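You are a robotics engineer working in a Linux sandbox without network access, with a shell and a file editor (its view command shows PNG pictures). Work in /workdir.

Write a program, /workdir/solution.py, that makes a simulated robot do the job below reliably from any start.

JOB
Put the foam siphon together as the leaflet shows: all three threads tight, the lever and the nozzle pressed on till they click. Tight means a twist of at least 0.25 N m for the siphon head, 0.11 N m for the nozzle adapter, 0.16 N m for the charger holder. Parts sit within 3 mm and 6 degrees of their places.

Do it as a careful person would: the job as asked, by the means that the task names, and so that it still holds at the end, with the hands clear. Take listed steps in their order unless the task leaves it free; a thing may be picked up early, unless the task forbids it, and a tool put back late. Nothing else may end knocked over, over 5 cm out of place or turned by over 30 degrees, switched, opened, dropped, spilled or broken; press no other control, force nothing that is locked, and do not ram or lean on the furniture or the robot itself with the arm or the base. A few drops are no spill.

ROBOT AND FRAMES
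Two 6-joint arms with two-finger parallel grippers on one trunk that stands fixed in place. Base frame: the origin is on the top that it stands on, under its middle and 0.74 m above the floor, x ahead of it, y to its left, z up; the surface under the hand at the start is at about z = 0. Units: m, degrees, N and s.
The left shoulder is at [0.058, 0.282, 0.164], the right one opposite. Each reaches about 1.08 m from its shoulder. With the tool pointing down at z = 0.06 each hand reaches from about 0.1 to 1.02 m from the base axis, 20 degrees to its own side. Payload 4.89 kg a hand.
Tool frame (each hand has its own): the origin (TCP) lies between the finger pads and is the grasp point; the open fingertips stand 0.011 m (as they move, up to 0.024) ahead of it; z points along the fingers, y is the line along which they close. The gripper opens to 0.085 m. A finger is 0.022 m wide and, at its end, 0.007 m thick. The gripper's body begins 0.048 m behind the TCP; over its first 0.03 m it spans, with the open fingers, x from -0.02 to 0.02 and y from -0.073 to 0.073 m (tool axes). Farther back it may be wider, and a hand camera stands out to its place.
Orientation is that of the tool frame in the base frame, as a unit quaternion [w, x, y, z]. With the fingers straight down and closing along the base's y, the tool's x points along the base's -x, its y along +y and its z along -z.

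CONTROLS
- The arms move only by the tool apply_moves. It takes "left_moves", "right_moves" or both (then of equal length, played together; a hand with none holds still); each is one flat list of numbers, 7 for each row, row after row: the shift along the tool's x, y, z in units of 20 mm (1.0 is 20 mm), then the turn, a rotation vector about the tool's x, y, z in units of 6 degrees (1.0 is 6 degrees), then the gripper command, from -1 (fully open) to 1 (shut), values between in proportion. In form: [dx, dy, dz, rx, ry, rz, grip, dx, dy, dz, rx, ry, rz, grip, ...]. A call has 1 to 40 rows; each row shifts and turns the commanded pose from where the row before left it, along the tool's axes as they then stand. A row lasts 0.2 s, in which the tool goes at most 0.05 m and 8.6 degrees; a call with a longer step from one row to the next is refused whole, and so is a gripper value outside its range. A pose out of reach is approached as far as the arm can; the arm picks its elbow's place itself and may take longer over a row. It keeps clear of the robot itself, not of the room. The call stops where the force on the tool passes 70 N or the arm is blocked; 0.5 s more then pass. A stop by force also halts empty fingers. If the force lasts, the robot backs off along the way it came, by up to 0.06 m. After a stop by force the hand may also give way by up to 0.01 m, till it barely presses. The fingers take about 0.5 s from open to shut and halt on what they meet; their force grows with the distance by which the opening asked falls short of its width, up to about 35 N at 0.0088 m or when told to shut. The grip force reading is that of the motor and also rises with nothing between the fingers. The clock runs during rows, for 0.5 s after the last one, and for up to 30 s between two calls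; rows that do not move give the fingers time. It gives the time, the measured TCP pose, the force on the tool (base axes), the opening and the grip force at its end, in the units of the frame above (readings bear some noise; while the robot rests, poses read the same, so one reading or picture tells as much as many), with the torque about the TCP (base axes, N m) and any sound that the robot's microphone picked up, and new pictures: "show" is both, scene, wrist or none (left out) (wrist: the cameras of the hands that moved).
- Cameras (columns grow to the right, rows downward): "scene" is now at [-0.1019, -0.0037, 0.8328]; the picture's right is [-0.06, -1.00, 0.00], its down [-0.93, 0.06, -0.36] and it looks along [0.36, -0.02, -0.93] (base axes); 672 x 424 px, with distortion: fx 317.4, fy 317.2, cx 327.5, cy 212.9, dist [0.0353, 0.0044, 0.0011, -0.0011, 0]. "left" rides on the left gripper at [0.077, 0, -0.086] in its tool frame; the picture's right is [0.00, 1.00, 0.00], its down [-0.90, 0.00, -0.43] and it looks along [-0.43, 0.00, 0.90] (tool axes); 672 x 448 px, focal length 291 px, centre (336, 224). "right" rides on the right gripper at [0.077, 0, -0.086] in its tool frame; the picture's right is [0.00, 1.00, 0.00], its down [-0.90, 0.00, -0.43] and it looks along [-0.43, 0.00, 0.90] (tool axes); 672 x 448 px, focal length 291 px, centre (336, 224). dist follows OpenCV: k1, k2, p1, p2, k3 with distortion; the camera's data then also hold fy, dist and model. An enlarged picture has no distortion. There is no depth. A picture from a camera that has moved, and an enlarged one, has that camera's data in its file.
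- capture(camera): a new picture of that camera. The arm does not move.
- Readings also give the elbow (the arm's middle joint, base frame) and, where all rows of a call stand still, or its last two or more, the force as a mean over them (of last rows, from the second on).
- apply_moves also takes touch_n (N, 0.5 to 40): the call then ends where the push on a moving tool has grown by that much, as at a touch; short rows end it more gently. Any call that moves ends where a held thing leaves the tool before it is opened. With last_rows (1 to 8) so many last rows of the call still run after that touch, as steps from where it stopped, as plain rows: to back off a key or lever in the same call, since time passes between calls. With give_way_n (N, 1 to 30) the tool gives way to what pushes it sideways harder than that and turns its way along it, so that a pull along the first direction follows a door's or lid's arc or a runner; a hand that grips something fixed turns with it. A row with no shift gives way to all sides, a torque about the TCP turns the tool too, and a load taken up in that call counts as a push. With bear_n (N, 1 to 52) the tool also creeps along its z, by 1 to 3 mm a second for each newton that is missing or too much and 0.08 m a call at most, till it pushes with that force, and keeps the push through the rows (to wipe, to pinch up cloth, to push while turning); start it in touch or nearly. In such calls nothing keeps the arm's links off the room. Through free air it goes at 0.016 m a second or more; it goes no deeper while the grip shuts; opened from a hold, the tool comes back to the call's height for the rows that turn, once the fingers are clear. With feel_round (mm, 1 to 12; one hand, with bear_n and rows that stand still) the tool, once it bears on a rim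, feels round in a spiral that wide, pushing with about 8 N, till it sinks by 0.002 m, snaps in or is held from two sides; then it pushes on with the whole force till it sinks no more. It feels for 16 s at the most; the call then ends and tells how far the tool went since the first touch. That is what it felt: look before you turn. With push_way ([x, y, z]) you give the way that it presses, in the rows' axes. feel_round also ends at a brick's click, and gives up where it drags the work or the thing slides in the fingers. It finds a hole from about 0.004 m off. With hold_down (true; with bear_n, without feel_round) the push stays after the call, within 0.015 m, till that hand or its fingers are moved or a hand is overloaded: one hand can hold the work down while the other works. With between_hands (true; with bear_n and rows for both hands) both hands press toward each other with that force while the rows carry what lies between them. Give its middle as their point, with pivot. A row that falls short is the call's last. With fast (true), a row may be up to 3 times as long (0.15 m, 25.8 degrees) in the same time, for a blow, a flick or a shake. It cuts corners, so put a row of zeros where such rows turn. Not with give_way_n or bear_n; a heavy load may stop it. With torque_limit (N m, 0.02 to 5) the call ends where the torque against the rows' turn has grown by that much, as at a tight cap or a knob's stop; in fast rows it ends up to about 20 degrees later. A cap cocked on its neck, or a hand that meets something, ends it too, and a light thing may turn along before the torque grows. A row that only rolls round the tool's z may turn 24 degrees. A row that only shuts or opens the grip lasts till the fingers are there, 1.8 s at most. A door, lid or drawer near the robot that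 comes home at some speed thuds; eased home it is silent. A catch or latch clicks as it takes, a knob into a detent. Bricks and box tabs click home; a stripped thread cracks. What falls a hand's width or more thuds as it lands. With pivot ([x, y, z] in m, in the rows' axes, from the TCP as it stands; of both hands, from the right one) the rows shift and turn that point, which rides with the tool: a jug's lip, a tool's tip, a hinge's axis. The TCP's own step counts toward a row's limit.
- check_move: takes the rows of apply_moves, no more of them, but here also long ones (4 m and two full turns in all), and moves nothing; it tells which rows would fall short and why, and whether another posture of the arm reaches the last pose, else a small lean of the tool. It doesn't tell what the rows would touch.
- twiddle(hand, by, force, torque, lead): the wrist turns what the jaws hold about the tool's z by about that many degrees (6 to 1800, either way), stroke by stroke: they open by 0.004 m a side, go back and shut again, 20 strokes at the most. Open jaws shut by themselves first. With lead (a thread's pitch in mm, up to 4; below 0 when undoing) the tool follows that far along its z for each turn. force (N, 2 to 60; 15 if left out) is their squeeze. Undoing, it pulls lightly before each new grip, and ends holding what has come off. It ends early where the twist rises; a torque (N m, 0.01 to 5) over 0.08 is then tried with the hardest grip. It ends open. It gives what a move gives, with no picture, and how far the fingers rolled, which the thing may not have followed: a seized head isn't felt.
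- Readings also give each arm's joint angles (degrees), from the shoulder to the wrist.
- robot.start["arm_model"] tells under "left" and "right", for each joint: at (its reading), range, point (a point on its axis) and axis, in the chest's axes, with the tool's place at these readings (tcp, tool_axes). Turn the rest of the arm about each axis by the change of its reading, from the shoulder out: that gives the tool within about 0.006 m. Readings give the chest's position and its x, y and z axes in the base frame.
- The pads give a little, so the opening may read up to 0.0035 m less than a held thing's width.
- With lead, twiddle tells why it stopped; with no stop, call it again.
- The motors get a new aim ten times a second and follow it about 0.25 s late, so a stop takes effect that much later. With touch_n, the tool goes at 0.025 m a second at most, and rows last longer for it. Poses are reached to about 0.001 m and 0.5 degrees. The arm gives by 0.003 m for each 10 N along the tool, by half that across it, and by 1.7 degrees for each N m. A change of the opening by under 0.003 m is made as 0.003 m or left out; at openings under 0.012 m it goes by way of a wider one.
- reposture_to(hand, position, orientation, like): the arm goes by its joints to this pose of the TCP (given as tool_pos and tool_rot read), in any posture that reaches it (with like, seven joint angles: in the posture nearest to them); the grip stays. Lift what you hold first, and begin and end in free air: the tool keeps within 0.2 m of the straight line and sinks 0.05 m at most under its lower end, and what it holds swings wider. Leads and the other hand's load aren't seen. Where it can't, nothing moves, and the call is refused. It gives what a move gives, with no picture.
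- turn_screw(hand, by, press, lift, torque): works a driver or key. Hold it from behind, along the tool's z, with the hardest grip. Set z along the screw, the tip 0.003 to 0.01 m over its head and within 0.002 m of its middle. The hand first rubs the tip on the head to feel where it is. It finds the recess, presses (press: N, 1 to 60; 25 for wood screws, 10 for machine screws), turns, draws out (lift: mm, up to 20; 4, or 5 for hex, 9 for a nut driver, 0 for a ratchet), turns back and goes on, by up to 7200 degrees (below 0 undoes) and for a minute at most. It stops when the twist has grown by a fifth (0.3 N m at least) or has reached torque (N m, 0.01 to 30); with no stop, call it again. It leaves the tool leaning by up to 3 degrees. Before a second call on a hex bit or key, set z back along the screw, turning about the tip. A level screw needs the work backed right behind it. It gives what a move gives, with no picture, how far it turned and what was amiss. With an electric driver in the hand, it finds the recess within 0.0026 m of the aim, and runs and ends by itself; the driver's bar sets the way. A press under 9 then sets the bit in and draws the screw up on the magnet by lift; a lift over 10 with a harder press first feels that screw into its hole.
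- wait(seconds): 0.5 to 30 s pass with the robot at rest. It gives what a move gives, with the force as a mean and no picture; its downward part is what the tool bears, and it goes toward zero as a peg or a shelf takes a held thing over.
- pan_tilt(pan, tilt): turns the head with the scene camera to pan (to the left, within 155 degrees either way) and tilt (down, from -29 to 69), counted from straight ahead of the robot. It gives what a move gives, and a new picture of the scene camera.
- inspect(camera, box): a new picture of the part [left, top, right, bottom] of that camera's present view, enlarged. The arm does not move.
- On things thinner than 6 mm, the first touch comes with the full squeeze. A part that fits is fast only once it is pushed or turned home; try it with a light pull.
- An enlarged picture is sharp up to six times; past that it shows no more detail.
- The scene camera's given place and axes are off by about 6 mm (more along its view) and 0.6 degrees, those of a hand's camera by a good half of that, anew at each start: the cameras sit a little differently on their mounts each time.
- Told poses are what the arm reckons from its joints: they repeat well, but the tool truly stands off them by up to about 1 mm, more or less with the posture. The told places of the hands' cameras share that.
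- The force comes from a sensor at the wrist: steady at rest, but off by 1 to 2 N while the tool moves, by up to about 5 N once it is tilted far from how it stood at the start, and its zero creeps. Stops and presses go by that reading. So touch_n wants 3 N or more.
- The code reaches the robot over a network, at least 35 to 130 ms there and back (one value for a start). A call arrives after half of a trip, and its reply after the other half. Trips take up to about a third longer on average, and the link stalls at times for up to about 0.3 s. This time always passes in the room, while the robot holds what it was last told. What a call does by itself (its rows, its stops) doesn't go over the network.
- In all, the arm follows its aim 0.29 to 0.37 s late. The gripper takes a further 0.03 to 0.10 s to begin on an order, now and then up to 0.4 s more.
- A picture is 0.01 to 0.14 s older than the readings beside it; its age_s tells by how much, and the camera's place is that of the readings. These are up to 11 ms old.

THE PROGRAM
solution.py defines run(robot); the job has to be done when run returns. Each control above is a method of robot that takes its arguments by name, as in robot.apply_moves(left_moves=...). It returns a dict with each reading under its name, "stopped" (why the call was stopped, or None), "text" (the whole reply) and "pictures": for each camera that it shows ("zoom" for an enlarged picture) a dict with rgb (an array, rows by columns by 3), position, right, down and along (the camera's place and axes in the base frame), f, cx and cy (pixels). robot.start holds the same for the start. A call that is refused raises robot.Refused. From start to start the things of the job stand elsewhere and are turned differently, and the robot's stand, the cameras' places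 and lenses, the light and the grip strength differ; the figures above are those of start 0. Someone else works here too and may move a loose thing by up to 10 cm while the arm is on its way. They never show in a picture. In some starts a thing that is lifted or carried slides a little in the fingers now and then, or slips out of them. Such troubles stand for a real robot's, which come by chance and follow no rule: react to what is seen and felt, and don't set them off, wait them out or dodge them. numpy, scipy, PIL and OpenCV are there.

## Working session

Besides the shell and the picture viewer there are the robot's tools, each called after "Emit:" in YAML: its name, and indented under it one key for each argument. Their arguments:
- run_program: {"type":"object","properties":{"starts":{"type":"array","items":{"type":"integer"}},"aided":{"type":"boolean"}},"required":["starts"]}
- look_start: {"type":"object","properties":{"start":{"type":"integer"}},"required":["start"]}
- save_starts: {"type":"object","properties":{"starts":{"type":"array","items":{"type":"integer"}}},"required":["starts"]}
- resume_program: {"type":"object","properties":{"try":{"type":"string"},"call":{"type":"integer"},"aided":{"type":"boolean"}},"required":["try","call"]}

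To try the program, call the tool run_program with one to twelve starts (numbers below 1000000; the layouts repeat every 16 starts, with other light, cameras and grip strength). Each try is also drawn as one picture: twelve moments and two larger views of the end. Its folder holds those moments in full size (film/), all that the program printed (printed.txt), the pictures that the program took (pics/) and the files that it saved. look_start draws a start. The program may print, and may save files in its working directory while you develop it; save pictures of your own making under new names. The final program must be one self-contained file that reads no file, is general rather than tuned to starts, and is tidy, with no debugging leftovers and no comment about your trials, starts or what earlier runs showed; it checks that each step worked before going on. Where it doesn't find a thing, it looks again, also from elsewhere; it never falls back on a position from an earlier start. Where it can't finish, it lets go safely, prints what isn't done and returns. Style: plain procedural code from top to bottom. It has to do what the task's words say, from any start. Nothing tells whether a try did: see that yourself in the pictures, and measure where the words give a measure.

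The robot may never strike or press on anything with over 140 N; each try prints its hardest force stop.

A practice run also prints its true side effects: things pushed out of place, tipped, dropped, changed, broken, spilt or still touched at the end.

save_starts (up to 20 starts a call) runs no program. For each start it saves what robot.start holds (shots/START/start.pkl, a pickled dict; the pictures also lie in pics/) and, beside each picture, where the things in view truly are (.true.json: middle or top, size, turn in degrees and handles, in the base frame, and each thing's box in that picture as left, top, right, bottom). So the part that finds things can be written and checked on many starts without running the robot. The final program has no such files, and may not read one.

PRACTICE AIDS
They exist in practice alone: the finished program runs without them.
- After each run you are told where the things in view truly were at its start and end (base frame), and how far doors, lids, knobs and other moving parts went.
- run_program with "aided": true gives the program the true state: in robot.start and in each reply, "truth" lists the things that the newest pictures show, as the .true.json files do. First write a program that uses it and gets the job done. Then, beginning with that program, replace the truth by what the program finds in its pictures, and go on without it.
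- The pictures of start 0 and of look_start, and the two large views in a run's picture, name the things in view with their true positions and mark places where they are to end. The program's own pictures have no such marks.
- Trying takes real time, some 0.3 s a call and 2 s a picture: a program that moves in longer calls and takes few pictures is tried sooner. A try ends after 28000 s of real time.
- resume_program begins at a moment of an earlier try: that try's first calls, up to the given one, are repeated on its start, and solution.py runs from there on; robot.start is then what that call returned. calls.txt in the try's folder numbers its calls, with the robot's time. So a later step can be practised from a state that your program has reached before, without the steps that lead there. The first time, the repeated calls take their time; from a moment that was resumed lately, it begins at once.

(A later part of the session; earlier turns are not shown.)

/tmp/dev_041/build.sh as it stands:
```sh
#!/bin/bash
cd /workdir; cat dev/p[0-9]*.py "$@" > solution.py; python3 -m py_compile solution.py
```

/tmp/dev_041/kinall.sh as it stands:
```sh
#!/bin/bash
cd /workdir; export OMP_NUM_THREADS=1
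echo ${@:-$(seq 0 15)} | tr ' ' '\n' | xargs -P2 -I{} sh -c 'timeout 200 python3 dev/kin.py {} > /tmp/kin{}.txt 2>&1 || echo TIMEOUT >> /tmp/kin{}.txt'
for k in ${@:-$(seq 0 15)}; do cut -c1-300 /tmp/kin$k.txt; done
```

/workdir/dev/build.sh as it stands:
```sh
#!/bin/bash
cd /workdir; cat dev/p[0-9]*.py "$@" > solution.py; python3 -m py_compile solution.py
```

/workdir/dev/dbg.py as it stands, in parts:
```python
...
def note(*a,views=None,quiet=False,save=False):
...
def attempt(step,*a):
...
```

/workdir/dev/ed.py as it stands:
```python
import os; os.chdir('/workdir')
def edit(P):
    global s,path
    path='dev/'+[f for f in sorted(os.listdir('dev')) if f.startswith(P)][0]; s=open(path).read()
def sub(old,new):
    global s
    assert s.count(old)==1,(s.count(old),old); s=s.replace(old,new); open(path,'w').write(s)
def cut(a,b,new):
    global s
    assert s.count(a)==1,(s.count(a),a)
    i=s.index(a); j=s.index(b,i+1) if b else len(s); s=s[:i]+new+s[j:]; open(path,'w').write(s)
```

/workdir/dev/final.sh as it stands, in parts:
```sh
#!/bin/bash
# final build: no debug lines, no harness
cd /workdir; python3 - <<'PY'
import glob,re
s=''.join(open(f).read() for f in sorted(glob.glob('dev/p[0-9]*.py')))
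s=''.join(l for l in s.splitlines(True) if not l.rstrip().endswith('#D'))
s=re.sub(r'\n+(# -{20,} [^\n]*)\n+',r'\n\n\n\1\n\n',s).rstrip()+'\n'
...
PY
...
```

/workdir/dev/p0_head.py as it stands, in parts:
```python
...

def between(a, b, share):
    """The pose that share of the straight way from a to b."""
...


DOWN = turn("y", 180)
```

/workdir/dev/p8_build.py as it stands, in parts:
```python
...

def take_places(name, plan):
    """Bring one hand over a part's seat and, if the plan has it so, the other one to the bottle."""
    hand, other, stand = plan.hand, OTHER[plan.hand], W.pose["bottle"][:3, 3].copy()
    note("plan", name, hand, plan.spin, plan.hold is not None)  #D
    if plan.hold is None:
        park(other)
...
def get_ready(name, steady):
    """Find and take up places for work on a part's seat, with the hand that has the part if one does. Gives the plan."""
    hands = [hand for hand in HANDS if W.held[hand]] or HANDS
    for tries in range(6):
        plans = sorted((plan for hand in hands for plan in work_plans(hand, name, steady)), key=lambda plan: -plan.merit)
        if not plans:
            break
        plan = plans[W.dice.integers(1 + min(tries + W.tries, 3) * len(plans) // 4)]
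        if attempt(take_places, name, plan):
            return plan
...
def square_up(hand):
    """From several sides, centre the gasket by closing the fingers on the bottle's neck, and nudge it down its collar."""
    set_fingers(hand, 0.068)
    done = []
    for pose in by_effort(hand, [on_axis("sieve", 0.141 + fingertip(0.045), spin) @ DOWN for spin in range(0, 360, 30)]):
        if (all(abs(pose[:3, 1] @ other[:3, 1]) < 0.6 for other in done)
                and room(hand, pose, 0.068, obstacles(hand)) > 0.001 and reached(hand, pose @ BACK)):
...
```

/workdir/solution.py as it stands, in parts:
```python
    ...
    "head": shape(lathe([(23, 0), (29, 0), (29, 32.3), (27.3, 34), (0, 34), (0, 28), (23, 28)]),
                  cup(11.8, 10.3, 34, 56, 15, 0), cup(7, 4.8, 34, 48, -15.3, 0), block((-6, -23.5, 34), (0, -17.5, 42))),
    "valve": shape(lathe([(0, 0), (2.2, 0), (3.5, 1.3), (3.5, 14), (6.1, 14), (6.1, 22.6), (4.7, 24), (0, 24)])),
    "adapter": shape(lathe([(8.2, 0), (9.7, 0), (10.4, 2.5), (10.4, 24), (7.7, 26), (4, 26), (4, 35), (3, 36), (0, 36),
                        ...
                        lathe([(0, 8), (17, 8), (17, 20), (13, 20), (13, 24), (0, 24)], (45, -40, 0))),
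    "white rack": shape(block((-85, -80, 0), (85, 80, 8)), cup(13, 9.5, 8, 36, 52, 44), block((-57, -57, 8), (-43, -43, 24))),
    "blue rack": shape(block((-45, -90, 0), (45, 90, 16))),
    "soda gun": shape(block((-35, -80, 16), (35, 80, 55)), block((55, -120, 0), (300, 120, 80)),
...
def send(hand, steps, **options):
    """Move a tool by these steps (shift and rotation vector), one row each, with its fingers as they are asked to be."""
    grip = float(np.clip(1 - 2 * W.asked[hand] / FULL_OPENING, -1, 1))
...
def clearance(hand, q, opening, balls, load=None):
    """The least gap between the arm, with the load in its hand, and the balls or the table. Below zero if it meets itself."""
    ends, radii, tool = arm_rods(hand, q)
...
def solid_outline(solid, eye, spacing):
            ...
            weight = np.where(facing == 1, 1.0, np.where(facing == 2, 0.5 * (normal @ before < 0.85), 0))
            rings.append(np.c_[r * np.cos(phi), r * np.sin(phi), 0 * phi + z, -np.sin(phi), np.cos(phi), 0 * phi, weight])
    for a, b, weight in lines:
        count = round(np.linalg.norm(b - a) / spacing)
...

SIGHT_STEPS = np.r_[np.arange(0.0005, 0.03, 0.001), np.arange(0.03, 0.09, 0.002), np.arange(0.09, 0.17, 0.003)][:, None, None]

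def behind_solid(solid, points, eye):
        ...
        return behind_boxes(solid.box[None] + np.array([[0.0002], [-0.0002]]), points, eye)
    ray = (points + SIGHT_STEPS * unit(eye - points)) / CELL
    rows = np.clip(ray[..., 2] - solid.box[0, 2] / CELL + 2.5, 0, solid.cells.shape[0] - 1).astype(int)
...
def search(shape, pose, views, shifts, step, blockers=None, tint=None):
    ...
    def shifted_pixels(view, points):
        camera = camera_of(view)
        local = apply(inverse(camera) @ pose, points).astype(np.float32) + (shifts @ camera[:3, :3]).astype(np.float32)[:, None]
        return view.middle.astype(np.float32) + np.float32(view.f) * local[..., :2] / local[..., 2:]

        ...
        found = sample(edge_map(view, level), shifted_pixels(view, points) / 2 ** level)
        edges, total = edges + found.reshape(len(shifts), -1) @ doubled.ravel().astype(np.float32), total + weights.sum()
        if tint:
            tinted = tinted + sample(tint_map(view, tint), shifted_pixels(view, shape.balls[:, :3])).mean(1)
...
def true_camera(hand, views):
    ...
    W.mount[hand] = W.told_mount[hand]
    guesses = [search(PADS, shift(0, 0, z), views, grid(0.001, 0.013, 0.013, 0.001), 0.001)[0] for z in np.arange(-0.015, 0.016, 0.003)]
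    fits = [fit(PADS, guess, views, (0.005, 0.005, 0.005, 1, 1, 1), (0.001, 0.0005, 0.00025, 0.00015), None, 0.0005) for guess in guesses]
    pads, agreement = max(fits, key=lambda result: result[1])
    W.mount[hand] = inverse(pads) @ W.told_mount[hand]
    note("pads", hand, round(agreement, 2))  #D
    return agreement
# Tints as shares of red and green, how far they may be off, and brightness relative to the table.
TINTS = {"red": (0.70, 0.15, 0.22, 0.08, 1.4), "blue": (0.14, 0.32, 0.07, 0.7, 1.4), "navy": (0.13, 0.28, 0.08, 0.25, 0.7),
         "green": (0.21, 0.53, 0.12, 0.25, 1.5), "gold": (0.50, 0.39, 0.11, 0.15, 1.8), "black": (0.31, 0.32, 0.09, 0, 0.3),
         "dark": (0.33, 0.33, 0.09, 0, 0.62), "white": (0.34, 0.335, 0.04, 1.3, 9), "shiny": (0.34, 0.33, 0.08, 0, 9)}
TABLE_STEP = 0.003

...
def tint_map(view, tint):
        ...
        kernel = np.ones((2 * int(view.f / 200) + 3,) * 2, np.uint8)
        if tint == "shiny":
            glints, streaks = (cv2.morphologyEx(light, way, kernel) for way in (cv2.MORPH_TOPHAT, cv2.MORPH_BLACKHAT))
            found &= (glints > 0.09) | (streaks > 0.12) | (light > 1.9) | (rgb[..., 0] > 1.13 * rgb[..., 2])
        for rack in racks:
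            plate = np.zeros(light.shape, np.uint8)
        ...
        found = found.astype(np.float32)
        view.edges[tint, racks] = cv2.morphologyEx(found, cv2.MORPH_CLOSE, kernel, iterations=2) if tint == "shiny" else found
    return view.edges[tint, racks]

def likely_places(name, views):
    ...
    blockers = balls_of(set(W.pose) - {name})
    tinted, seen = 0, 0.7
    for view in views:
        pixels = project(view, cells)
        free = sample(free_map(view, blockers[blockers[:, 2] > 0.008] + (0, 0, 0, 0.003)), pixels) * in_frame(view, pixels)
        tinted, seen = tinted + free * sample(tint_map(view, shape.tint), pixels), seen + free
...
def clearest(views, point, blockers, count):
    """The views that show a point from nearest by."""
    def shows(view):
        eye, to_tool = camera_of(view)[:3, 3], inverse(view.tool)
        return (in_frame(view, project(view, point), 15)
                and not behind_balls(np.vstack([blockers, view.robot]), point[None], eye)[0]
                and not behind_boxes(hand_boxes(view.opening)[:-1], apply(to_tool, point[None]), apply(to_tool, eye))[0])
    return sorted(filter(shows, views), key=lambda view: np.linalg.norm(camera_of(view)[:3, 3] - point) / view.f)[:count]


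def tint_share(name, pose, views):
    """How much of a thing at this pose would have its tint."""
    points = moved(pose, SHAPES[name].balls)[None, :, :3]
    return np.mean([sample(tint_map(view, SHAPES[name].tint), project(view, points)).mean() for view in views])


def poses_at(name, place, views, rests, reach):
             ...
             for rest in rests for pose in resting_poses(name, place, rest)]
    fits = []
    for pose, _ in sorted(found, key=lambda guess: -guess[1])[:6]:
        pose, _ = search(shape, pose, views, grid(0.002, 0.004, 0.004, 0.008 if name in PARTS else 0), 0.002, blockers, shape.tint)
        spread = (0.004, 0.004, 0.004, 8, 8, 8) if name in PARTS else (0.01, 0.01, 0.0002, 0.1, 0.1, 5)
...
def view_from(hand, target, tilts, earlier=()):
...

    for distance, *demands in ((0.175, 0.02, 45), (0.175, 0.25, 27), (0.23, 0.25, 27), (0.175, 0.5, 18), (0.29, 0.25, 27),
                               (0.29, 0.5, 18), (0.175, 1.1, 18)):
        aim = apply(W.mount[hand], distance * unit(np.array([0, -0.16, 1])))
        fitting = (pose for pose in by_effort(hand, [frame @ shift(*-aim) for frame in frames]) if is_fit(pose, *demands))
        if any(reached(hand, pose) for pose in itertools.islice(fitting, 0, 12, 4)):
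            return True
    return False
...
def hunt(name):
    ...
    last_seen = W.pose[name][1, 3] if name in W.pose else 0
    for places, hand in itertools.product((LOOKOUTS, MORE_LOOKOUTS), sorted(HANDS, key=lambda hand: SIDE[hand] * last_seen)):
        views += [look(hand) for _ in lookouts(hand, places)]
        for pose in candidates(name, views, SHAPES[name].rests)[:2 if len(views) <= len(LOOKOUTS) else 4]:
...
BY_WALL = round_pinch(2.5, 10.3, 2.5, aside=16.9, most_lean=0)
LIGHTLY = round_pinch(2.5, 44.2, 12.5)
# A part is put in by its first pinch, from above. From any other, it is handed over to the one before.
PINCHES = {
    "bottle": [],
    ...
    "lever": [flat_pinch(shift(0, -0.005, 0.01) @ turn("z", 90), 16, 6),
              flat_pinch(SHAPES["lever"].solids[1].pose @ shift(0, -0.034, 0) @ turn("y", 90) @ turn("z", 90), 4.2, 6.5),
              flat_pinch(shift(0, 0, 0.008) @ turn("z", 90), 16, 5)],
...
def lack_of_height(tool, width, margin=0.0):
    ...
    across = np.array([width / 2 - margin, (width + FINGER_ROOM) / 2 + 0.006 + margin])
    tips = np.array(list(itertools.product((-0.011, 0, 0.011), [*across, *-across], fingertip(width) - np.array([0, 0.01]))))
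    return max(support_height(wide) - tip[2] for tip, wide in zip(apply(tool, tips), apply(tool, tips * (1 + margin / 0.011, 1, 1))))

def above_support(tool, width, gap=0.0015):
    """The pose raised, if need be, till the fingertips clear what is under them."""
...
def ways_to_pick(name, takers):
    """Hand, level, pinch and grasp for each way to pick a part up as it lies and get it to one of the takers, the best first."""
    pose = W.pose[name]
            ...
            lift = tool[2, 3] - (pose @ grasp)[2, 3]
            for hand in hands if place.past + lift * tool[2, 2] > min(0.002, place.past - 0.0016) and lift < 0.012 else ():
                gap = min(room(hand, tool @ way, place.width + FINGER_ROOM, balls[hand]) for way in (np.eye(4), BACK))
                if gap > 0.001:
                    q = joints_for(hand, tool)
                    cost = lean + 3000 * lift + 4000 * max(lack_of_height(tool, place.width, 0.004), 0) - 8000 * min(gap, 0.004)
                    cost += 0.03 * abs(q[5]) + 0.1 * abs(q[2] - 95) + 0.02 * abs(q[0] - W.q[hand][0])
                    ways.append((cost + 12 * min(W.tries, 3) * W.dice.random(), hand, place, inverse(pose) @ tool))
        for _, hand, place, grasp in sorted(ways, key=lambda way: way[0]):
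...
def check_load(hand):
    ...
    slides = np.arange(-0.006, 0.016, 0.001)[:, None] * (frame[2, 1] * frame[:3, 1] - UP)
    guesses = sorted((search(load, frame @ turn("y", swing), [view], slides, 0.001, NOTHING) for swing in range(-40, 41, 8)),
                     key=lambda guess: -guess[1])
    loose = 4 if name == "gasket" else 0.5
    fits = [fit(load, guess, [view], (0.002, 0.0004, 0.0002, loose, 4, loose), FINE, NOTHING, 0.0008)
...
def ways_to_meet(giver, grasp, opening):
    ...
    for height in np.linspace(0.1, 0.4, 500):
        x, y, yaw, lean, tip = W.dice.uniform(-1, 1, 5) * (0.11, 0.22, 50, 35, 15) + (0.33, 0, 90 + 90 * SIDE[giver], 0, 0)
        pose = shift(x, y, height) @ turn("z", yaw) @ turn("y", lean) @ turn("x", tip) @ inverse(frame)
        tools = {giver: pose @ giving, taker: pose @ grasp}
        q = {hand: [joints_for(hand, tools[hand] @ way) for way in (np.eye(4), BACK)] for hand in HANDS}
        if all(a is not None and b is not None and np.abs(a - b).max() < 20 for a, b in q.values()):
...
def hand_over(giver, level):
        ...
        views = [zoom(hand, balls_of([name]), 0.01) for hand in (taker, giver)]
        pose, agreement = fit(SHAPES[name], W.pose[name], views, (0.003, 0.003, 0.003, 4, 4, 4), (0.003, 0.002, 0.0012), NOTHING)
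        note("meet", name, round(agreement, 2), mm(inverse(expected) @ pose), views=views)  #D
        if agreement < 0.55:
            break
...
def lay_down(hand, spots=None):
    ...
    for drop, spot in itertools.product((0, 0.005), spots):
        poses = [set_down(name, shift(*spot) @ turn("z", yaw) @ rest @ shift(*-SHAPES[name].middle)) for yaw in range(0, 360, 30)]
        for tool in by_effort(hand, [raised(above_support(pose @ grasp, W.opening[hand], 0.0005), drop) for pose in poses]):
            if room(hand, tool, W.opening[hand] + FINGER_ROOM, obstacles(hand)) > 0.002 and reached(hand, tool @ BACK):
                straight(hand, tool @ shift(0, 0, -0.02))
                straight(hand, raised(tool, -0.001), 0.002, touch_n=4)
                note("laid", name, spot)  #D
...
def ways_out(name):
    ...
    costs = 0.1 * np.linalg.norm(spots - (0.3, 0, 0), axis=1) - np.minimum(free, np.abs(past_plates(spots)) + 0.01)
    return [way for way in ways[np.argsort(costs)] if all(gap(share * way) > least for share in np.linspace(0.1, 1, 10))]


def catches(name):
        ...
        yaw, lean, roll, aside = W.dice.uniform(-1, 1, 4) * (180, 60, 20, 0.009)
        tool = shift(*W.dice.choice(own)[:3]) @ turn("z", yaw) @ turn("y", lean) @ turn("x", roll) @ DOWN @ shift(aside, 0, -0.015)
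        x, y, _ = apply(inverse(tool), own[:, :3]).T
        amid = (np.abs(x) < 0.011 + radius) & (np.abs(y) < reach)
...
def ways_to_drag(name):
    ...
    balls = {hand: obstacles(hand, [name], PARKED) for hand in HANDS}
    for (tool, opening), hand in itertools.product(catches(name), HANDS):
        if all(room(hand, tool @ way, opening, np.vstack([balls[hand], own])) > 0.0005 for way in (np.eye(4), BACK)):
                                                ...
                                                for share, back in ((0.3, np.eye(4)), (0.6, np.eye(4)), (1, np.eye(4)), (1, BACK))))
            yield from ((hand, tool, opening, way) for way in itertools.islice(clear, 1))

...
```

```bash
cd /workdir; mkdir -p dev/old/v053; cp dev/p*.py dev/old/v053/; cat > /tmp/e.py <<'EOF'
exec(open('/workdir/dev/ed.py').read())
edit('p1')
sub('''cup(7, 4.8, 34, 48, -15.3, 0), block((-6,''','''cup(7, 4.8, 34, 48, -15.3, 0),
                  block((-6,''')
sub('''cup(13, 9.5, 8, 36, 52, 44), block((-57''','''cup(13, 9.5, 8, 36, 52, 44),
                        block((-57''')
edit('p3')
sub('''Move a tool by these steps (shift and rotation vector), one row each, with its fingers as they are asked to be.''','''Move a tool by these steps (shift and rotation vector), one row each, with its fingers set as asked.''')
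sub('''The least gap between the arm, with the load in its hand, and the balls or the table. Below zero if it meets itself.''','''The least gap from the arm and its load to the balls or the table. Below zero if the arm meets itself.''')
edit('p4')
sub('''            rings.append(np.c_[r * np.cos(phi), r * np.sin(phi), 0 * phi + z, -np.sin(phi), np.cos(phi), 0 * phi, weight])
''','''            cos, sin = np.cos(phi), np.sin(phi)
            rings.append(np.c_[r * cos, r * sin, 0 * phi + z, -sin, cos, 0 * phi, weight])
''')
sub('''np.arange(0.09, 0.17, 0.003)][:, None, None]''','''np.arange(0.09, 0.17, 0.003)]''')
sub('''(points + SIGHT_STEPS * unit(eye - points))''','''(points + SIGHT_STEPS[:, None, None] * unit(eye - points))''')
sub('''        local = apply(inverse(camera) @ pose, points).astype(np.float32) + (shifts @ camera[:3, :3]).astype(np.float32)[:, None]
''','''        local = np.float32(apply(inverse(camera) @ pose, points)) + np.float32(shifts @ camera[:3, :3])[:, None]
''')
sub('''        edges, total = edges + found.reshape(len(shifts), -1) @ doubled.ravel().astype(np.float32), total + weights.sum()
''','''        edges, total = edges + found.reshape(len(shifts), -1) @ np.float32(doubled.ravel()), total + weights.sum()
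''')
edit('p5')
cut('''    guesses = [search(PADS''','''    pads, agreement''','''    guesses = [search(PADS, shift(0, 0, z), views, grid(0.001, 0.013, 0.013, 0.001), 0.001)[0]
               for z in np.arange(-0.015, 0.016, 0.003)]
    fits = [fit(PADS, guess, views, (0.005, 0.005, 0.005, 1, 1, 1), (0.001, 0.0005, 0.00025, 0.00015), None, 0.0005)
            for guess in guesses]
''')
cut('''TINTS = {''','''TABLE_STEP =''','''TINTS = {"red": (0.70, 0.15, 0.22, 0.08, 1.4), "green": (0.21, 0.53, 0.12, 0.25, 1.5),
         "blue": (0.14, 0.32, 0.07, 0.7, 1.4), "navy": (0.13, 0.28, 0.08, 0.25, 0.7),
         "black": (0.31, 0.32, 0.09, 0, 0.3), "dark": (0.33, 0.33, 0.09, 0, 0.62),
         "white": (0.34, 0.335, 0.04, 1.3, 9), "gold": (0.50, 0.39, 0.11, 0.15, 1.8), "shiny": (0.34, 0.33, 0.08, 0, 9)}
''')
sub('''        view.edges[tint, racks] = cv2.morphologyEx(found, cv2.MORPH_CLOSE, kernel, iterations=2) if tint == "shiny" else found
''','''        if tint == "shiny":
            found = cv2.morphologyEx(found, cv2.MORPH_CLOSE, kernel, iterations=2)
        view.edges[tint, racks] = found
''')
sub('''    tinted, seen = 0, 0.7
''','''    tall, tinted, seen = blockers[blockers[:, 2] > 0.008] + (0, 0, 0, 0.003), 0, 0.7
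''')
sub('''free_map(view, blockers[blockers[:, 2] > 0.008] + (0, 0, 0, 0.003))''','''free_map(view, tall)''')
cut('''    def shows(view):''','''def tint_share''','''    def shows(view):
        eye, to_tool, boxes = camera_of(view)[:3, 3], inverse(view.tool), hand_boxes(view.opening)[:-1]
        return (in_frame(view, project(view, point), 15)
                and not behind_balls(np.vstack([blockers, view.robot]), point[None], eye)[0]
                and not behind_boxes(boxes, apply(to_tool, point[None]), apply(to_tool, eye))[0])

    def pixel_size(view):
        return np.linalg.norm(camera_of(view)[:3, 3] - point) / view.f

    return sorted(filter(shows, views), key=pixel_size)[:count]


''')
sub('''    fits = []
    for pose, _ in sorted(found''','''    fits, shifts = [], grid(0.002, 0.004, 0.004, 0.008 if name in PARTS else 0)
    for pose, _ in sorted(found''')
sub('''views, grid(0.002, 0.004, 0.004, 0.008 if name in PARTS else 0), 0.002, blockers''','''views, shifts, 0.002, blockers''')
edit('p6')
cut('''    for distance, *demands''','''        if any(reached''','''    for distance, *demands in ((0.175, 0.02, 45), (0.175, 0.25, 27), (0.23, 0.25, 27), (0.175, 0.5, 18),
                               (0.29, 0.25, 27), (0.29, 0.5, 18), (0.175, 1.1, 18)):
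        aim = apply(W.mount[hand], distance * unit(np.array([0, -0.16, 1])))
        poses = by_effort(hand, [frame @ shift(*-aim) for frame in frames])
        fitting = (pose for pose in poses if is_fit(pose, *demands))
''')
sub('''    for places, hand in itertools.product((LOOKOUTS, MORE_LOOKOUTS), sorted(HANDS, key=lambda hand: SIDE[hand] * last_seen)):
''','''    hands = sorted(HANDS, key=lambda hand: SIDE[hand] * last_seen)
    for places, hand in itertools.product((LOOKOUTS, MORE_LOOKOUTS), hands):
''')
edit('p7')
sub('''LIGHTLY = round_pinch(2.5, 44.2, 12.5)
''','''LIGHTLY = round_pinch(2.5, 44.2, 12.5)
BLADE = SHAPES["lever"].solids[1].pose
''')
sub('''flat_pinch(SHAPES["lever"].solids[1].pose @''','''flat_pinch(BLADE @''')
cut('''    tips = np.array(list(''','''def above_support''','''    ahead = fingertip(width) - np.array([0, 0.01])
    tips = np.array(list(itertools.product((-0.011, 0, 0.011), [*across, *-across], ahead)))
    widened = tips * (1 + margin / 0.011, 1, 1)
    return max(support_height(wide) - tip[2] for tip, wide in zip(apply(tool, tips), apply(tool, widened)))


''')
sub('''Hand, level, pinch and grasp for each way to pick a part up as it lies and get it to one of the takers, the best first.''','''Hand, level, pinch and grasp for each way to pick a part up and get it to one of the takers, the best first.''')
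sub('''            for hand in hands if place.past + lift * tool[2, 2] > min(0.002, place.past - 0.0016) and lift < 0.012 else ():
''','''            if lift >= 0.012 or place.past + lift * tool[2, 2] <= min(0.002, place.past - 0.0016):
                continue
            for hand in hands:
''')
sub('''                    cost = lean + 3000 * lift + 4000 * max(lack_of_height(tool, place.width, 0.004), 0) - 8000 * min(gap, 0.004)
                    cost += 0.03''','''                    cost = lean + 3000 * lift + 4000 * max(lack_of_height(tool, place.width, 0.004), 0)
                    cost -= 8000 * min(gap, 0.004)
                    cost += 0.03''')
sub('''    guesses = sorted((search(load, frame @ turn("y", swing), [view], slides, 0.001, NOTHING) for swing in range(-40, 41, 8)),
                     key=lambda guess: -guess[1])
''','''    guesses = [search(load, frame @ turn("y", swing), [view], slides, 0.001, NOTHING) for swing in range(-40, 41, 8)]
    guesses.sort(key=lambda guess: -guess[1])
''')
sub('''        x, y, yaw, lean, tip = W.dice.uniform(-1, 1, 5) * (0.11, 0.22, 50, 35, 15) + (0.33, 0, 90 + 90 * SIDE[giver], 0, 0)
        pose = shift(x, y, height) @ turn("z", yaw) @ turn("y", lean) @ turn("x", tip) @ inverse(frame)
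''','''        x, y, yaw, lean, tip = W.dice.uniform(-1, 1, 5) * (0.11, 0.22, 50, 35, 15)
        facing = turn("z", 90 + 90 * SIDE[giver] + yaw) @ turn("y", lean) @ turn("x", tip)
        pose = shift(0.33 + x, y, height) @ facing @ inverse(frame)
''')
sub('''        pose, agreement = fit(SHAPES[name], W.pose[name], views, (0.003, 0.003, 0.003, 4, 4, 4), (0.003, 0.002, 0.0012), NOTHING)
''','''        pose, agreement = fit(SHAPES[name], W.pose[name], views, (0.003, 0.003, 0.003, 4, 4, 4),
                              (0.003, 0.002, 0.0012), NOTHING)
''')
cut('''        poses = [set_down(name, shift(*spot)''','''            if room(hand, tool, W.opening''','''        poses = [set_down(name, shift(*spot) @ turn("z", yaw) @ rest @ shift(*-SHAPES[name].middle))
                 for yaw in range(0, 360, 30)]
        tools = [raised(above_support(pose @ grasp, W.opening[hand], 0.0005), drop) for pose in poses]
        for tool in by_effort(hand, tools):
''')
sub('''    return [way for way in ways[np.argsort(costs)] if all(gap(share * way) > least for share in np.linspace(0.1, 1, 10))]
''','''    shares = np.linspace(0.1, 1, 10)
    return [way for way in ways[np.argsort(costs)] if all(gap(share * way) > least for share in shares)]
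''')
sub('''        tool = shift(*W.dice.choice(own)[:3]) @ turn("z", yaw) @ turn("y", lean) @ turn("x", roll) @ DOWN @ shift(aside, 0, -0.015)
''','''        facing = turn("z", yaw) @ turn("y", lean) @ turn("x", roll) @ DOWN
        tool = shift(*W.dice.choice(own)[:3]) @ facing @ shift(aside, 0, -0.015)
''')
cut('''    for (tool, opening), hand in itertools.product(catches''','''            yield from ((hand''','''    stages = (0.3, np.eye(4)), (0.6, np.eye(4)), (1, np.eye(4)), (1, BACK)
    for (tool, opening), hand in itertools.product(catches(name), HANDS):
        if all(room(hand, tool @ way, opening, np.vstack([balls[hand], own])) > 0.0005 for way in (np.eye(4), BACK)):
            clear = (way for way in ways if all(room(hand, shift(*share * way) @ tool @ back, opening, balls[hand]) > 0
                                                for share, back in stages))
''')
edit('p8')
sub('''Find and take up places for work on a part's seat, with the hand that has the part if one does. Gives the plan.''','''Take up places for work on a part's seat, with the hand that has the part if one does. Gives the plan.''')
sub('''        plans = sorted((plan for hand in hands for plan in work_plans(hand, name, steady)), key=lambda plan: -plan.merit)
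''','''        plans = [plan for hand in hands for plan in work_plans(hand, name, steady)]
        plans.sort(key=lambda plan: -plan.merit)
''')
sub('''From several sides, centre the gasket by closing the fingers on the bottle's neck, and nudge it down its collar.''','''From several sides, centre the gasket by closing the fingers on the bottle's neck; then nudge it down.''')
sub('''    done = []
    for pose in by_effort(hand, [on_axis("sieve", 0.141 + fingertip(0.045), spin) @ DOWN for spin in range(0, 360, 30)]):
''','''    done, height = [], 0.141 + fingertip(0.045)
    for pose in by_effort(hand, [on_axis("sieve", height, spin) @ DOWN for spin in range(0, 360, 30)]):
''')
EOF
python3 /tmp/e.py && dev/final.sh && awk 'length>120' solution.py; grep -n 'square_up' -A4 dev/p8_build.py | head -12; cat dev/kinall.sh
```

```text
 2026 12617 97440 solution.py
0 lines over 130
240:def square_up(hand):
241-    """From several sides, centre the gasket by closing the fingers on the bottle's neck; then nudge it down."""
242-    set_fingers(hand, 0.068)
243-    done, height = [], 0.141 + fingertip(0.045)
244-    for pose in by_effort(hand, [on_axis("sieve", height, spin) @ DOWN for spin in range(0, 360, 30)]):
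--
408:            square_up(plan.hand)
409-        if not seen_seated(plan.hand, name):
410-            W.built.remove(name)
411-            raise Trouble(f"the {name} doesn't sit in its seat")
412-    if place.rest > place.home:
#!/bin/bash
cd /workdir; export OMP_NUM_THREADS=1
echo ${@:-$(seq 0 15)} | tr ' ' '\n' | xargs -P2 -I{} sh -c 'timeout 300 python3 dev/kin.py {} > /tmp/kin{}.txt 2>&1 || echo TIMEOUT >> /tmp/kin{}.txt'
for k in ${@:-$(seq 0 15)}; do cut -c1-${W:-300} /tmp/kin$k.txt; done | head -60
```

```bash
cd /workdir; cat > dev/lint.py <<'EOF'
import ast,builtins,symtable,re,collections
src=open('/workdir/solution.py').read(); tree=ast.parse(src)
top=symtable.symtable(src,'s','exec'); glob={s.get_name() for s in top.get_symbols() if s.is_assigned() or s.is_imported() or s.is_namespace()}
def walk(t):
    for s in t.get_symbols():
        n=s.get_name()
        if s.is_global() and s.is_referenced() and n not in glob and not hasattr(builtins,n): print('undefined',n,'in',t.get_name())
    for c in t.get_children(): walk(c)
walk(top)
loads=collections.Counter(n.id for n in ast.walk(tree) if isinstance(n,ast.Name) and isinstance(n.ctx,ast.Load))
print('unused globals',[g for g in glob if not loads[g]])
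for f in ast.walk(tree):
    if isinstance(f,ast.FunctionDef):
        st={n.id for n in ast.walk(f) if isinstance(n,ast.Name) and isinstance(n.ctx,ast.Store)}|{a.arg for a in f.args.args}
        ld={n.id for n in ast.walk(f) if isinstance(n,ast.Name) and isinstance(n.ctx,ast.Load)}
        if st-ld-{'_'}: print(f.name,'unused',st-ld-{'_'})
print([l for l in src.splitlines() if re.search(r'\bnote\(|\bD\.|open\(|truth',l)])
EOF
python3 dev/lint.py; W=200 dev/kinall.sh 1 12; dev/build.sh dev/dbg.py
```

```text
unused globals ['between']
take_places unused {'name'}
[]
layout 1 [0.3243 0.1074]
  adapter 5s sim164: way right -1 30 21; laid adapter [0.18 0.04 0.  ]; way right 1 0 21; plan left 140 True
layout 12 [0.0593 0.1247]
  bottle 27s sim42: spots [[0.34, 0.08], [0.3, -0.16], [0.28, -0.16]]; way left -1 0 45; laid bottle [0.34 0.08 0.  ]
  lever 3s sim138: way left -1 61 16; laid lever [0.42 0.32 0.  ]; way right 1 0 4; plan left 0 True
```

```bash
cd /workdir; cat > /tmp/e.py <<'EOF'
exec(open('/workdir/dev/ed.py').read())
edit('p0')
cut('def between(a, b, share)','DOWN = turn','')
edit('p8')
sub('def take_places(name, plan):','def take_places(plan):')
sub('''    note("plan", name, hand, plan.spin, plan.hold is not None)  #D
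''','')
sub('''        if attempt(take_places, name, plan):''','''        note("plan", name, plan.hand, plan.spin, plan.hold is not None)  #D
        if attempt(take_places, plan):''')
EOF
python3 /tmp/e.py; grep -n 'between(\|take_places' dev/*.py | head; dev/final.sh; python3 dev/lint.py; dev/build.sh dev/dbg.py
```

```text
dev/p8_build.py:175:def take_places(plan):
dev/p8_build.py:204:        if attempt(take_places, plan):
 2021 12591 97283 solution.py
0 lines over 130
unused globals []
[]
```

Emit:
run_program:
  starts: [32,33,34,35,36,37,38,39,44,45,46,47]
  aided: false

```text
start 32: the program ran to its end; ended at 1310 s after 658 calls; force stops 0; side effects: none; picture: runs/054_start32/film.png
truly, at the start (base frame, m): siphon bottle middle [0.295, 0.043, 0.073], turned -170.0 degrees; infusion sieve middle [0.38, 0.203, 0.018], turned -84.0 degrees; head gasket middle [0.24, 0.15, 0.023], turned 90.0 degrees; piston valve middle [0.178, 0.19, 0.012], turned 179.0 degrees; gas charger middle [0.144, -0.162, 0.033], turned 38.0 degrees; siphon head middle [0.087, 0.148, 0.028], turned 38.0 degrees; nozzle adapter middle [0.205, -0.216, 0.011], turned 28.0 degrees; siphon lever middle [0.406, 0.116, 0.008], turned -36.0 degrees; charger holder middle [0.161, 0.053, 0.015], turned -117.0 degrees; foam nozzle middle [0.111, -0.018, 0.008], turned 63.0 degrees; siphon leaflet middle [0.587, 0.033, 0.133], turned -90.0 degrees; soda gun leaflet middle [0.579, -0.64, 0.133], turned -90.0 degrees; gun valve middle [0.348, -0.401, 0.029], turned 90.0 degrees; gun valve middle [0.348, -0.449, 0.029], turned 90.0 degrees; sieve rack middle [0.28, 0.195, 0.017], turned -90.0 degrees; gun valve middle [0.303, -0.401, 0.029], turned 90.0 degrees
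truly, at the end (base frame, m): siphon bottle middle [0.293, 0.041, 0.073], turned -176.0 degrees; infusion sieve middle [0.294, 0.041, 0.14], turned -110.0 degrees; head gasket middle [0.293, 0.041, 0.15], turned 67.0 degrees; piston valve middle [0.278, 0.044, 0.18], turned 115.0 degrees; siphon head middle [0.293, 0.041, 0.162], turned -11.0 degrees; nozzle adapter middle [0.278, 0.044, 0.189], turned 127.0 degrees; siphon lever middle [0.284, 0.004, 0.169], turned -9.0 degrees; charger holder middle [0.308, 0.039, 0.21], turned 123.0 degrees; foam nozzle middle [0.278, 0.044, 0.218], turned 29.0 degrees
calls 658 real 1820

start 33: the program ran to its end; ended at 1549 s after 739 calls; force stops 0; side effects: none; picture: runs/054_start33/film.png
truly, at the start (base frame, m): siphon bottle middle [0.324, 0.107, 0.073], turned -35.0 degrees; infusion sieve middle [0.413, 0.099, 0.018], turned -95.0 degrees; head gasket middle [0.248, 0.212, 0.023], turned 98.0 degrees; gas charger middle [0.401, 0.204, 0.033], turned 72.0 degrees; siphon head middle [0.257, 0.423, 0.028], turned -50.0 degrees; nozzle adapter middle [0.055, 0.072, 0.011], turned -172.0 degrees; siphon lever middle [0.196, -0.121, 0.006], turned 122.0 degrees; charger holder middle [0.131, 0.087, 0.015], turned -27.0 degrees; foam nozzle middle [0.401, -0.177, 0.008], turned 123.0 degrees; charger rack middle [0.302, -0.065, 0.019], turned -79.0 degrees; siphon leaflet middle [0.588, 0.215, 0.133], turned -100.0 degrees; sieve rack middle [0.281, 0.263, 0.017], turned -82.0 degrees
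truly, at the end (base frame, m): siphon bottle middle [0.326, 0.11, 0.073], turned -44.0 degrees; siphon head middle [0.326, 0.11, 0.162], turned -94.0 degrees; nozzle adapter middle [0.327, 0.125, 0.189], turned 50.0 degrees; siphon lever middle [0.288, 0.116, 0.169], turned -94.0 degrees; charger holder middle [0.325, 0.095, 0.21], turned 30.0 degrees; foam nozzle middle [0.327, 0.125, 0.218], turned 89.0 degrees
calls 739 real 1991

start 34: the program ran to its end; ended at 1499 s after 699 calls; force stops 0; side effects: none; picture: runs/054_start34/film.png
truly, at the start (base frame, m): siphon bottle middle [0.308, 0.015, 0.073], turned 38.0 degrees; infusion sieve middle [0.088, 0.142, 0.018], turned -42.0 degrees; head gasket middle [0.221, 0.162, 0.023], turned 94.0 degrees; gas charger middle [0.154, 0.007, 0.033], turned -37.0 degrees; siphon head middle [-0.005, 0.213, 0.028], turned 9.0 degrees; nozzle adapter middle [0.088, -0.035, 0.011], turned -100.0 degrees; siphon lever middle [0.219, 0.077, 0.008], turned -85.0 degrees; charger holder middle [0.083, -0.107, 0.015], turned -89.0 degrees; foam nozzle middle [0.366, -0.129, 0.008], turned -40.0 degrees; siphon leaflet middle [0.535, 0.144, 0.133], turned -83.0 degrees; soda gun leaflet middle [0.529, -0.64, 0.133], turned -90.0 degrees; gun valve middle [0.297, -0.401, 0.029], turned 90.0 degrees
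truly, at the end (base frame, m): siphon bottle middle [0.304, 0.011, 0.073], turned 27.0 degrees; piston valve middle [0.292, 0.02, 0.18], turned 147.0 degrees; gas charger middle [0.315, 0.001, 0.2], turned -41.0 degrees; siphon head middle [0.304, 0.011, 0.162], turned -40.0 degrees; nozzle adapter middle [0.292, 0.02, 0.189], turned 79.0 degrees; siphon lever middle [0.277, -0.017, 0.169], turned -40.0 degrees; charger holder middle [0.315, 0.001, 0.21], turned 126.0 degrees; foam nozzle middle [0.292, 0.02, 0.218], turned -131.0 degrees
calls 699 real 1989

start 35: the program ran to its end; ended at 1706 s after 793 calls; force stops 0; side effects: none; picture: runs/054_start35/film.png
truly, at the start (base frame, m): siphon bottle middle [0.125, 0.1, 0.073], turned -168.0 degrees; infusion sieve middle [0.13, 0.295, 0.018], turned 37.0 degrees; head gasket middle [0.249, 0.277, 0.023], turned 96.0 degrees; gas charger middle [0.216, 0.182, 0.033], turned 176.0 degrees; siphon head middle [0.399, 0.172, 0.028], turned 87.0 degrees; nozzle adapter middle [0.217, -0.178, 0.011], turned -90.0 degrees; siphon lever middle [0.391, -0.149, 0.008], turned 33.0 degrees; charger holder middle [0.228, 0.095, 0.015], turned -78.0 degrees; foam nozzle middle [0.312, 0.077, 0.008], turned -11.0 degrees; siphon leaflet middle [0.562, 0.093, 0.133], turned -92.0 degrees; charger rack middle [0.302, -0.037, 0.019], turned -89.0 degrees
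truly, at the end (base frame, m): siphon bottle middle [0.177, -0.042, 0.073], turned 165.0 degrees; piston valve middle [0.179, -0.057, 0.18], turned -43.0 degrees; gas charger middle [0.177, -0.027, 0.2], turned 160.0 degrees; siphon head middle [0.177, -0.042, 0.162], turned 93.0 degrees; nozzle adapter middle [0.178, -0.057, 0.189], turned 122.0 degrees; siphon lever middle [0.216, -0.043, 0.169], turned 92.0 degrees; charger holder middle [0.176, -0.026, 0.21], turned 148.0 degrees; foam nozzle middle [0.178, -0.057, 0.218], turned -19.0 degrees
calls 793 real 2072

start 36: the program ran to its end; ended at 1337 s after 649 calls; force stops 0; side effects: none; picture: runs/054_start36/film.png
truly, at the start (base frame, m): siphon bottle middle [0.297, 0.049, 0.073], turned 14.0 degrees; infusion sieve middle [0.158, -0.071, 0.018], turned -141.0 degrees; head gasket middle [0.23, 0.144, 0.023], turned 88.0 degrees; gas charger middle [0.08, -0.245, 0.033], turned -94.0 degrees; siphon head middle [0.142, 0.287, 0.028], turned -141.0 degrees; nozzle adapter middle [0.198, -0.257, 0.011], turned 59.0 degrees; siphon lever middle [0.345, -0.067, 0.016], turned -121.0 degrees; charger holder middle [0.403, -0.168, 0.023], turned -134.0 degrees; foam nozzle middle [0.177, 0.056, 0.008], turned 108.0 degrees; siphon leaflet middle [0.571, 0.148, 0.133], turned -99.0 degrees; soda gun leaflet middle [0.579, -0.64, 0.133], turned -90.0 degrees; gun valve middle [0.348, -0.449, 0.029], turned 90.0 degrees; gun valve middle [0.348, -0.401, 0.029], turned 90.0 degrees
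truly, at the end (base frame, m): siphon bottle middle [0.296, 0.05, 0.073], turned 12.0 degrees; infusion sieve middle [0.296, 0.05, 0.14], turned -168.0 degrees; head gasket middle [0.295, 0.05, 0.15], turned 63.0 degrees; piston valve middle [0.311, 0.047, 0.18], turned -72.0 degrees; gas charger middle [0.281, 0.052, 0.2], turned -57.0 degrees; siphon head middle [0.296, 0.05, 0.162], turned 169.0 degrees; nozzle adapter middle [0.311, 0.047, 0.189], turned -121.0 degrees; siphon lever middle [0.306, 0.087, 0.169], turned 168.0 degrees; charger holder middle [0.281, 0.053, 0.21], turned 170.0 degrees; foam nozzle middle [0.311, 0.047, 0.218], turned -110.0 degrees
calls 649 real 1800

start 37: the program ran to its end; ended at 1531 s after 703 calls; force stops 0; side effects: none; picture: runs/054_start37/film.png
truly, at the start (base frame, m): siphon bottle middle [0.384, -0.08, 0.073], turned -28.0 degrees; infusion sieve middle [0.159, 0.126, 0.018], turned 176.0 degrees; head gasket middle [0.267, 0.126, 0.023], turned 74.0 degrees; piston valve middle [0.318, 0.219, 0.02], turned 33.0 degrees; gas charger middle [0.159, -0.116, 0.041], turned 48.0 degrees; siphon head middle [0.025, 0.223, 0.028], turned 179.0 degrees; nozzle adapter middle [0.292, -0.238, 0.011], turned -161.0 degrees; siphon lever middle [0.16, -0.219, 0.008], turned -10.0 degrees; charger holder middle [0.253, -0.058, 0.023], turned 99.0 degrees; foam nozzle middle [0.244, -0.173, 0.014], turned -27.0 degrees; siphon leaflet middle [0.576, 0.057, 0.133], turned -97.0 degrees; soda gun leaflet middle [0.579, -0.64, 0.133], turned -90.0 degrees; gun valve middle [0.348, -0.449, 0.029], turned 90.0 degrees; gun valve middle [0.348, -0.401, 0.029], turned 90.0 degrees; gun valve middle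 [0.303, -0.449, 0.029], turned 90.0 degrees; gun valve middle [0.303, -0.401, 0.029], turned 90.0 degrees
truly, at the end (base frame, m): siphon bottle middle [0.389, -0.084, 0.073], turned -33.0 degrees; infusion sieve middle [0.389, -0.084, 0.14], turned 130.0 degrees; head gasket middle [0.389, -0.084, 0.15], turned 57.0 degrees; piston valve middle [0.394, -0.099, 0.18], turned 49.0 degrees; siphon head middle [0.389, -0.084, 0.162], turned 107.0 degrees; nozzle adapter middle [0.394, -0.099, 0.189], turned 154.0 degrees; siphon lever middle [0.427, -0.076, 0.169], turned 108.0 degrees; charger holder middle [0.385, -0.07, 0.21], turned 41.0 degrees; foam nozzle middle [0.394, -0.099, 0.218], turned 149.0 degrees
calls 703 real 2048

start 38: the program ran to its end; ended at 1419 s after 668 calls; force stops 0; side effects: none; picture: runs/054_start38/film.png
truly, at the start (base frame, m): siphon bottle middle [0.223, 0.034, 0.073], turned -14.0 degrees; infusion sieve middle [0.409, 0.263, 0.018], turned 42.0 degrees; head gasket middle [0.24, 0.15, 0.023], turned 90.0 degrees; piston valve middle [0.32, 0.248, 0.02], turned -30.0 degrees; gas charger middle [0.097, -0.008, 0.033], turned 120.0 degrees; siphon head middle [0.24, 0.351, 0.028], turned 34.0 degrees; nozzle adapter middle [0.205, -0.206, 0.019], turned 82.0 degrees; siphon lever middle [0.387, -0.168, 0.008], turned 24.0 degrees; charger holder middle [0.122, 0.137, 0.015], turned 69.0 degrees; foam nozzle middle [0.406, 0.129, 0.008], turned -32.0 degrees; siphon leaflet middle [0.581, 0.09, 0.133], turned -98.0 degrees; charger rack middle [0.267, -0.165, 0.019], turned -82.0 degrees; gun valve middle [0.347, -0.401, 0.029], turned 90.0 degrees; sieve rack middle [0.28, 0.195,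 0.017], turned -90.0 degrees
truly, at the end (base frame, m): siphon bottle middle [0.225, 0.031, 0.073], turned -15.0 degrees; infusion sieve middle [0.225, 0.031, 0.14], turned 21.0 degrees; head gasket middle [0.225, 0.031, 0.15], turned 74.0 degrees; piston valve middle [0.21, 0.028, 0.18], turned -70.0 degrees; gas charger middle [0.24, 0.033, 0.2], turned 100.0 degrees; siphon head middle [0.225, 0.031, 0.162], turned 8.0 degrees; nozzle adapter middle [0.21, 0.028, 0.189], turned -101.0 degrees; siphon lever middle [0.227, -0.008, 0.169], turned 8.0 degrees; charger holder middle [0.24, 0.033, 0.21], turned 137.0 degrees; foam nozzle middle [0.21, 0.028, 0.218], turned -100.0 degrees
calls 668 real 1935

start 39: the program ran to its end; ended at 1334 s after 661 calls; force stops 0; side effects: none; picture: runs/054_start39/film.png
truly, at the start (base frame, m): siphon bottle middle [0.272, 0.055, 0.073], turned 126.0 degrees; infusion sieve middle [0.061, 0.204, 0.018], turned 53.0 degrees; head gasket middle [0.24, 0.15, 0.023], turned 90.0 degrees; piston valve middle [0.121, 0.172, 0.012], turned -22.0 degrees; gas charger middle [0.41, 0.02, 0.033], turned -166.0 degrees; siphon head middle [0.375, 0.116, 0.032], turned -44.0 degrees; nozzle adapter middle [0.164, 0.049, 0.011], turned -135.0 degrees; siphon lever middle [0.397, 0.221, 0.008], turned -85.0 degrees; charger holder middle [0.248, -0.067, 0.023], turned 99.0 degrees; foam nozzle middle [0.322, -0.021, 0.008], turned 7.0 degrees; siphon leaflet middle [0.558, -0.068, 0.133], turned -89.0 degrees; sieve rack middle [0.28, 0.195, 0.017], turned -90.0 degrees
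truly, at the end (base frame, m): siphon bottle middle [0.272, 0.056, 0.073], turned 122.0 degrees; infusion sieve middle [0.272, 0.056, 0.14], turned 32.0 degrees; head gasket middle [0.271, 0.057, 0.15], turned 91.0 degrees; piston valve middle [0.259, 0.048, 0.18], turned -50.0 degrees; gas charger middle [0.285, 0.064, 0.2], turned -154.0 degrees; siphon head middle [0.272, 0.056, 0.162], turned 32.0 degrees; nozzle adapter middle [0.259, 0.048, 0.189], turned 52.0 degrees; siphon lever middle [0.29, 0.022, 0.169], turned 33.0 degrees; charger holder middle [0.285, 0.064, 0.21], turned 38.0 degrees; foam nozzle middle [0.259, 0.048, 0.218], turned 109.0 degrees
calls 661 real 1953

start 44: the program ran to its end; ended at 3523 s after 1055 calls; force stops 0; side effects: fs head on the floor; picture: runs/054_start44/film.png
truly, at the start (base frame, m): siphon bottle middle [0.06, 0.125, 0.073], turned -86.0 degrees; head gasket middle [0.233, 0.244, 0.023], turned 87.0 degrees; gas charger middle [0.305, 0.15, 0.033], turned 47.0 degrees; siphon head middle [0.412, 0.185, 0.028], turned -107.0 degrees; nozzle adapter middle [0.405, -0.144, 0.011], turned 168.0 degrees; siphon lever middle [0.416, 0.098, 0.008], turned 29.0 degrees; charger holder middle [0.237, 0.115, 0.015], turned 65.0 degrees; foam nozzle middle [0.154, -0.049, 0.008], turned 107.0 degrees; siphon leaflet middle [0.581, 0.014, 0.133], turned -95.0 degrees; charger rack middle [0.28, -0.035, 0.019], turned -90.0 degrees
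truly, at the end (base frame, m): siphon bottle middle [0.339, 0.08, 0.073], turned -49.0 degrees; infusion sieve middle [0.339, 0.08, 0.14], turned -168.0 degrees; head gasket middle [0.339, 0.08, 0.151], turned 15.0 degrees; piston valve middle [0.164, 0.119, 0.012], turned -107.0 degrees; gas charger middle [0.305, 0.15, 0.033], turned 47.0 degrees; siphon head middle [-0.416, -0.867, -0.712], turned 91.0 degrees; nozzle adapter middle [0.405, -0.144, 0.011], turned 168.0 degrees; siphon lever middle [0.416, 0.098, 0.008], turned 29.0 degrees; charger holder middle [0.237, 0.115, 0.015], turned 65.0 degrees; foam nozzle middle [0.154, -0.049, 0.008], turned 107.0 degrees
Not done: head, valve, adapter, lever, charger, holder, nozzle
calls 1055 real 2870

start 45: the program ran to its end; ended at 1540 s after 753 calls; force stops 0; side effects: none; picture: runs/054_start45/film.png
truly, at the start (base frame, m): siphon bottle middle [0.116, 0.083, 0.073], turned -79.0 degrees; infusion sieve middle [0.401, 0.228, 0.018], turned 176.0 degrees; head gasket middle [0.219, 0.249, 0.023], turned 91.0 degrees; gas charger middle [0.418, -0.156, 0.033], turned -134.0 degrees; siphon head middle [0.467, 0.35, 0.028], turned 118.0 degrees; nozzle adapter middle [0.308, 0.114, 0.011], turned -16.0 degrees; siphon lever middle [0.139, 0.168, 0.008], turned 91.0 degrees; charger holder middle [0.099, -0.047, 0.015], turned 157.0 degrees; foam nozzle middle [0.248, 0.093, 0.008], turned -166.0 degrees; siphon leaflet middle [0.59, 0.047, 0.133], turned -91.0 degrees; charger rack middle [0.28, -0.035, 0.019], turned -90.0 degrees
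truly, at the end (base frame, m): siphon bottle middle [0.4, 0.024, 0.073], turned -111.0 degrees; gas charger middle [0.397, 0.039, 0.2], turned -143.0 degrees; siphon head middle [0.4, 0.024, 0.162], turned 100.0 degrees; nozzle adapter middle [0.402, 0.009, 0.189], turned 165.0 degrees; siphon lever middle [0.438, 0.028, 0.169], turned 101.0 degrees; charger holder middle [0.397, 0.039, 0.21], turned 135.0 degrees; foam nozzle middle [0.402, 0.009, 0.218], turned 10.0 degrees
calls 753 real 1970

start 46: the program ran to its end; ended at 1765 s after 800 calls; force stops 0; side effects: none; picture: runs/054_start46/film.png
truly, at the start (base frame, m): siphon bottle middle [0.39, 0.045, 0.073], turned -85.0 degrees; infusion sieve middle [0.375, 0.145, 0.022], turned 72.0 degrees; head gasket middle [0.24, 0.15, 0.023], turned 90.0 degrees; piston valve middle [0.434, 0.275, 0.012], turned 21.0 degrees; gas charger middle [0.225, 0.055, 0.033], turned 53.0 degrees; siphon head middle [0.168, 0.295, 0.028], turned -51.0 degrees; nozzle adapter middle [0.082, -0.055, 0.011], turned -90.0 degrees; siphon lever middle [0.158, -0.073, 0.008], turned 102.0 degrees; charger holder middle [0.392, -0.237, 0.015], turned -33.0 degrees; foam nozzle middle [0.256, -0.268, 0.008], turned 118.0 degrees; siphon leaflet middle [0.581, 0.01, 0.133], turned -84.0 degrees; gun valve middle [0.347, -0.401, 0.029], turned 90.0 degrees; charger rack middle [0.28, -0.135, 0.019], turned -90.0 degrees; gun valve middle [0.302, -0.401, 0.029], turned 90.0 degrees; gun valve middle [0.347, -0.449, 0.029], turned 90.0 degrees; sieve rack middle [0.28, 0.195, 0.017], turned -90.0 degrees
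truly, at the end (base frame, m): siphon bottle middle [0.388, 0.042, 0.073], turned -81.0 degrees; gas charger middle [0.39, 0.028, 0.2], turned 37.0 degrees; siphon head middle [0.388, 0.042, 0.162], turned -82.0 degrees; nozzle adapter middle [0.386, 0.057, 0.189], turned 107.0 degrees; siphon lever middle [0.349, 0.04, 0.169], turned -83.0 degrees; charger holder middle [0.39, 0.027, 0.21], turned 117.0 degrees; foam nozzle middle [0.386, 0.057, 0.218], turned 23.0 degrees
calls 800 real 2077

start 47: the program ran to its end; ended at 1322 s after 649 calls; force stops 0; side effects: none; picture: runs/054_start47/film.png
truly, at the start (base frame, m): siphon bottle middle [0.392, 0.075, 0.073], turned 34.0 degrees; infusion sieve middle [0.232, 0.092, 0.018], turned -85.0 degrees; head gasket middle [0.26, 0.213, 0.023], turned 68.0 degrees; piston valve middle [0.183, 0.125, 0.012], turned 20.0 degrees; gas charger middle [0.236, -0.259, 0.033], turned -57.0 degrees; siphon head middle [0.367, 0.308, 0.036], turned 16.0 degrees; nozzle adapter middle [0.414, -0.161, 0.011], turned -104.0 degrees; siphon lever middle [0.304, 0.031, 0.008], turned -8.0 degrees; charger holder middle [0.268, -0.166, 0.023], turned -99.0 degrees; foam nozzle middle [0.403, -0.078, 0.008], turned -90.0 degrees; siphon leaflet middle [0.554, 0.071, 0.133], turned -93.0 degrees; soda gun leaflet middle [0.579, -0.64, 0.133], turned -90.0 degrees; gun valve middle [0.348, -0.401, 0.029], turned 90.0 degrees; gun valve middle [0.348, -0.449, 0.029], turned 90.0 degrees; gun valve middle [0.303, -0.401, 0.029], turned 90.0 degrees; gun valve middle [0.303, -0.449, 0.029], turned 90.0 degrees
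truly, at the end (base frame, m): siphon bottle middle [0.393, 0.074, 0.073], turned 38.0 degrees; infusion sieve middle [0.393, 0.074, 0.14], turned -102.0 degrees; head gasket middle [0.393, 0.074, 0.15], turned 49.0 degrees; piston valve middle [0.378, 0.074, 0.18], turned -23.0 degrees; gas charger middle [0.408, 0.073, 0.2], turned -17.0 degrees; siphon head middle [0.393, 0.074, 0.162], turned -2.0 degrees; nozzle adapter middle [0.378, 0.075, 0.189], turned 72.0 degrees; siphon lever middle [0.389, 0.036, 0.169], turned -2.0 degrees; charger holder middle [0.408, 0.074, 0.21], turned 144.0 degrees; foam nozzle middle [0.378, 0.075, 0.218], turned 59.0 degrees
calls 649 real 1743
```

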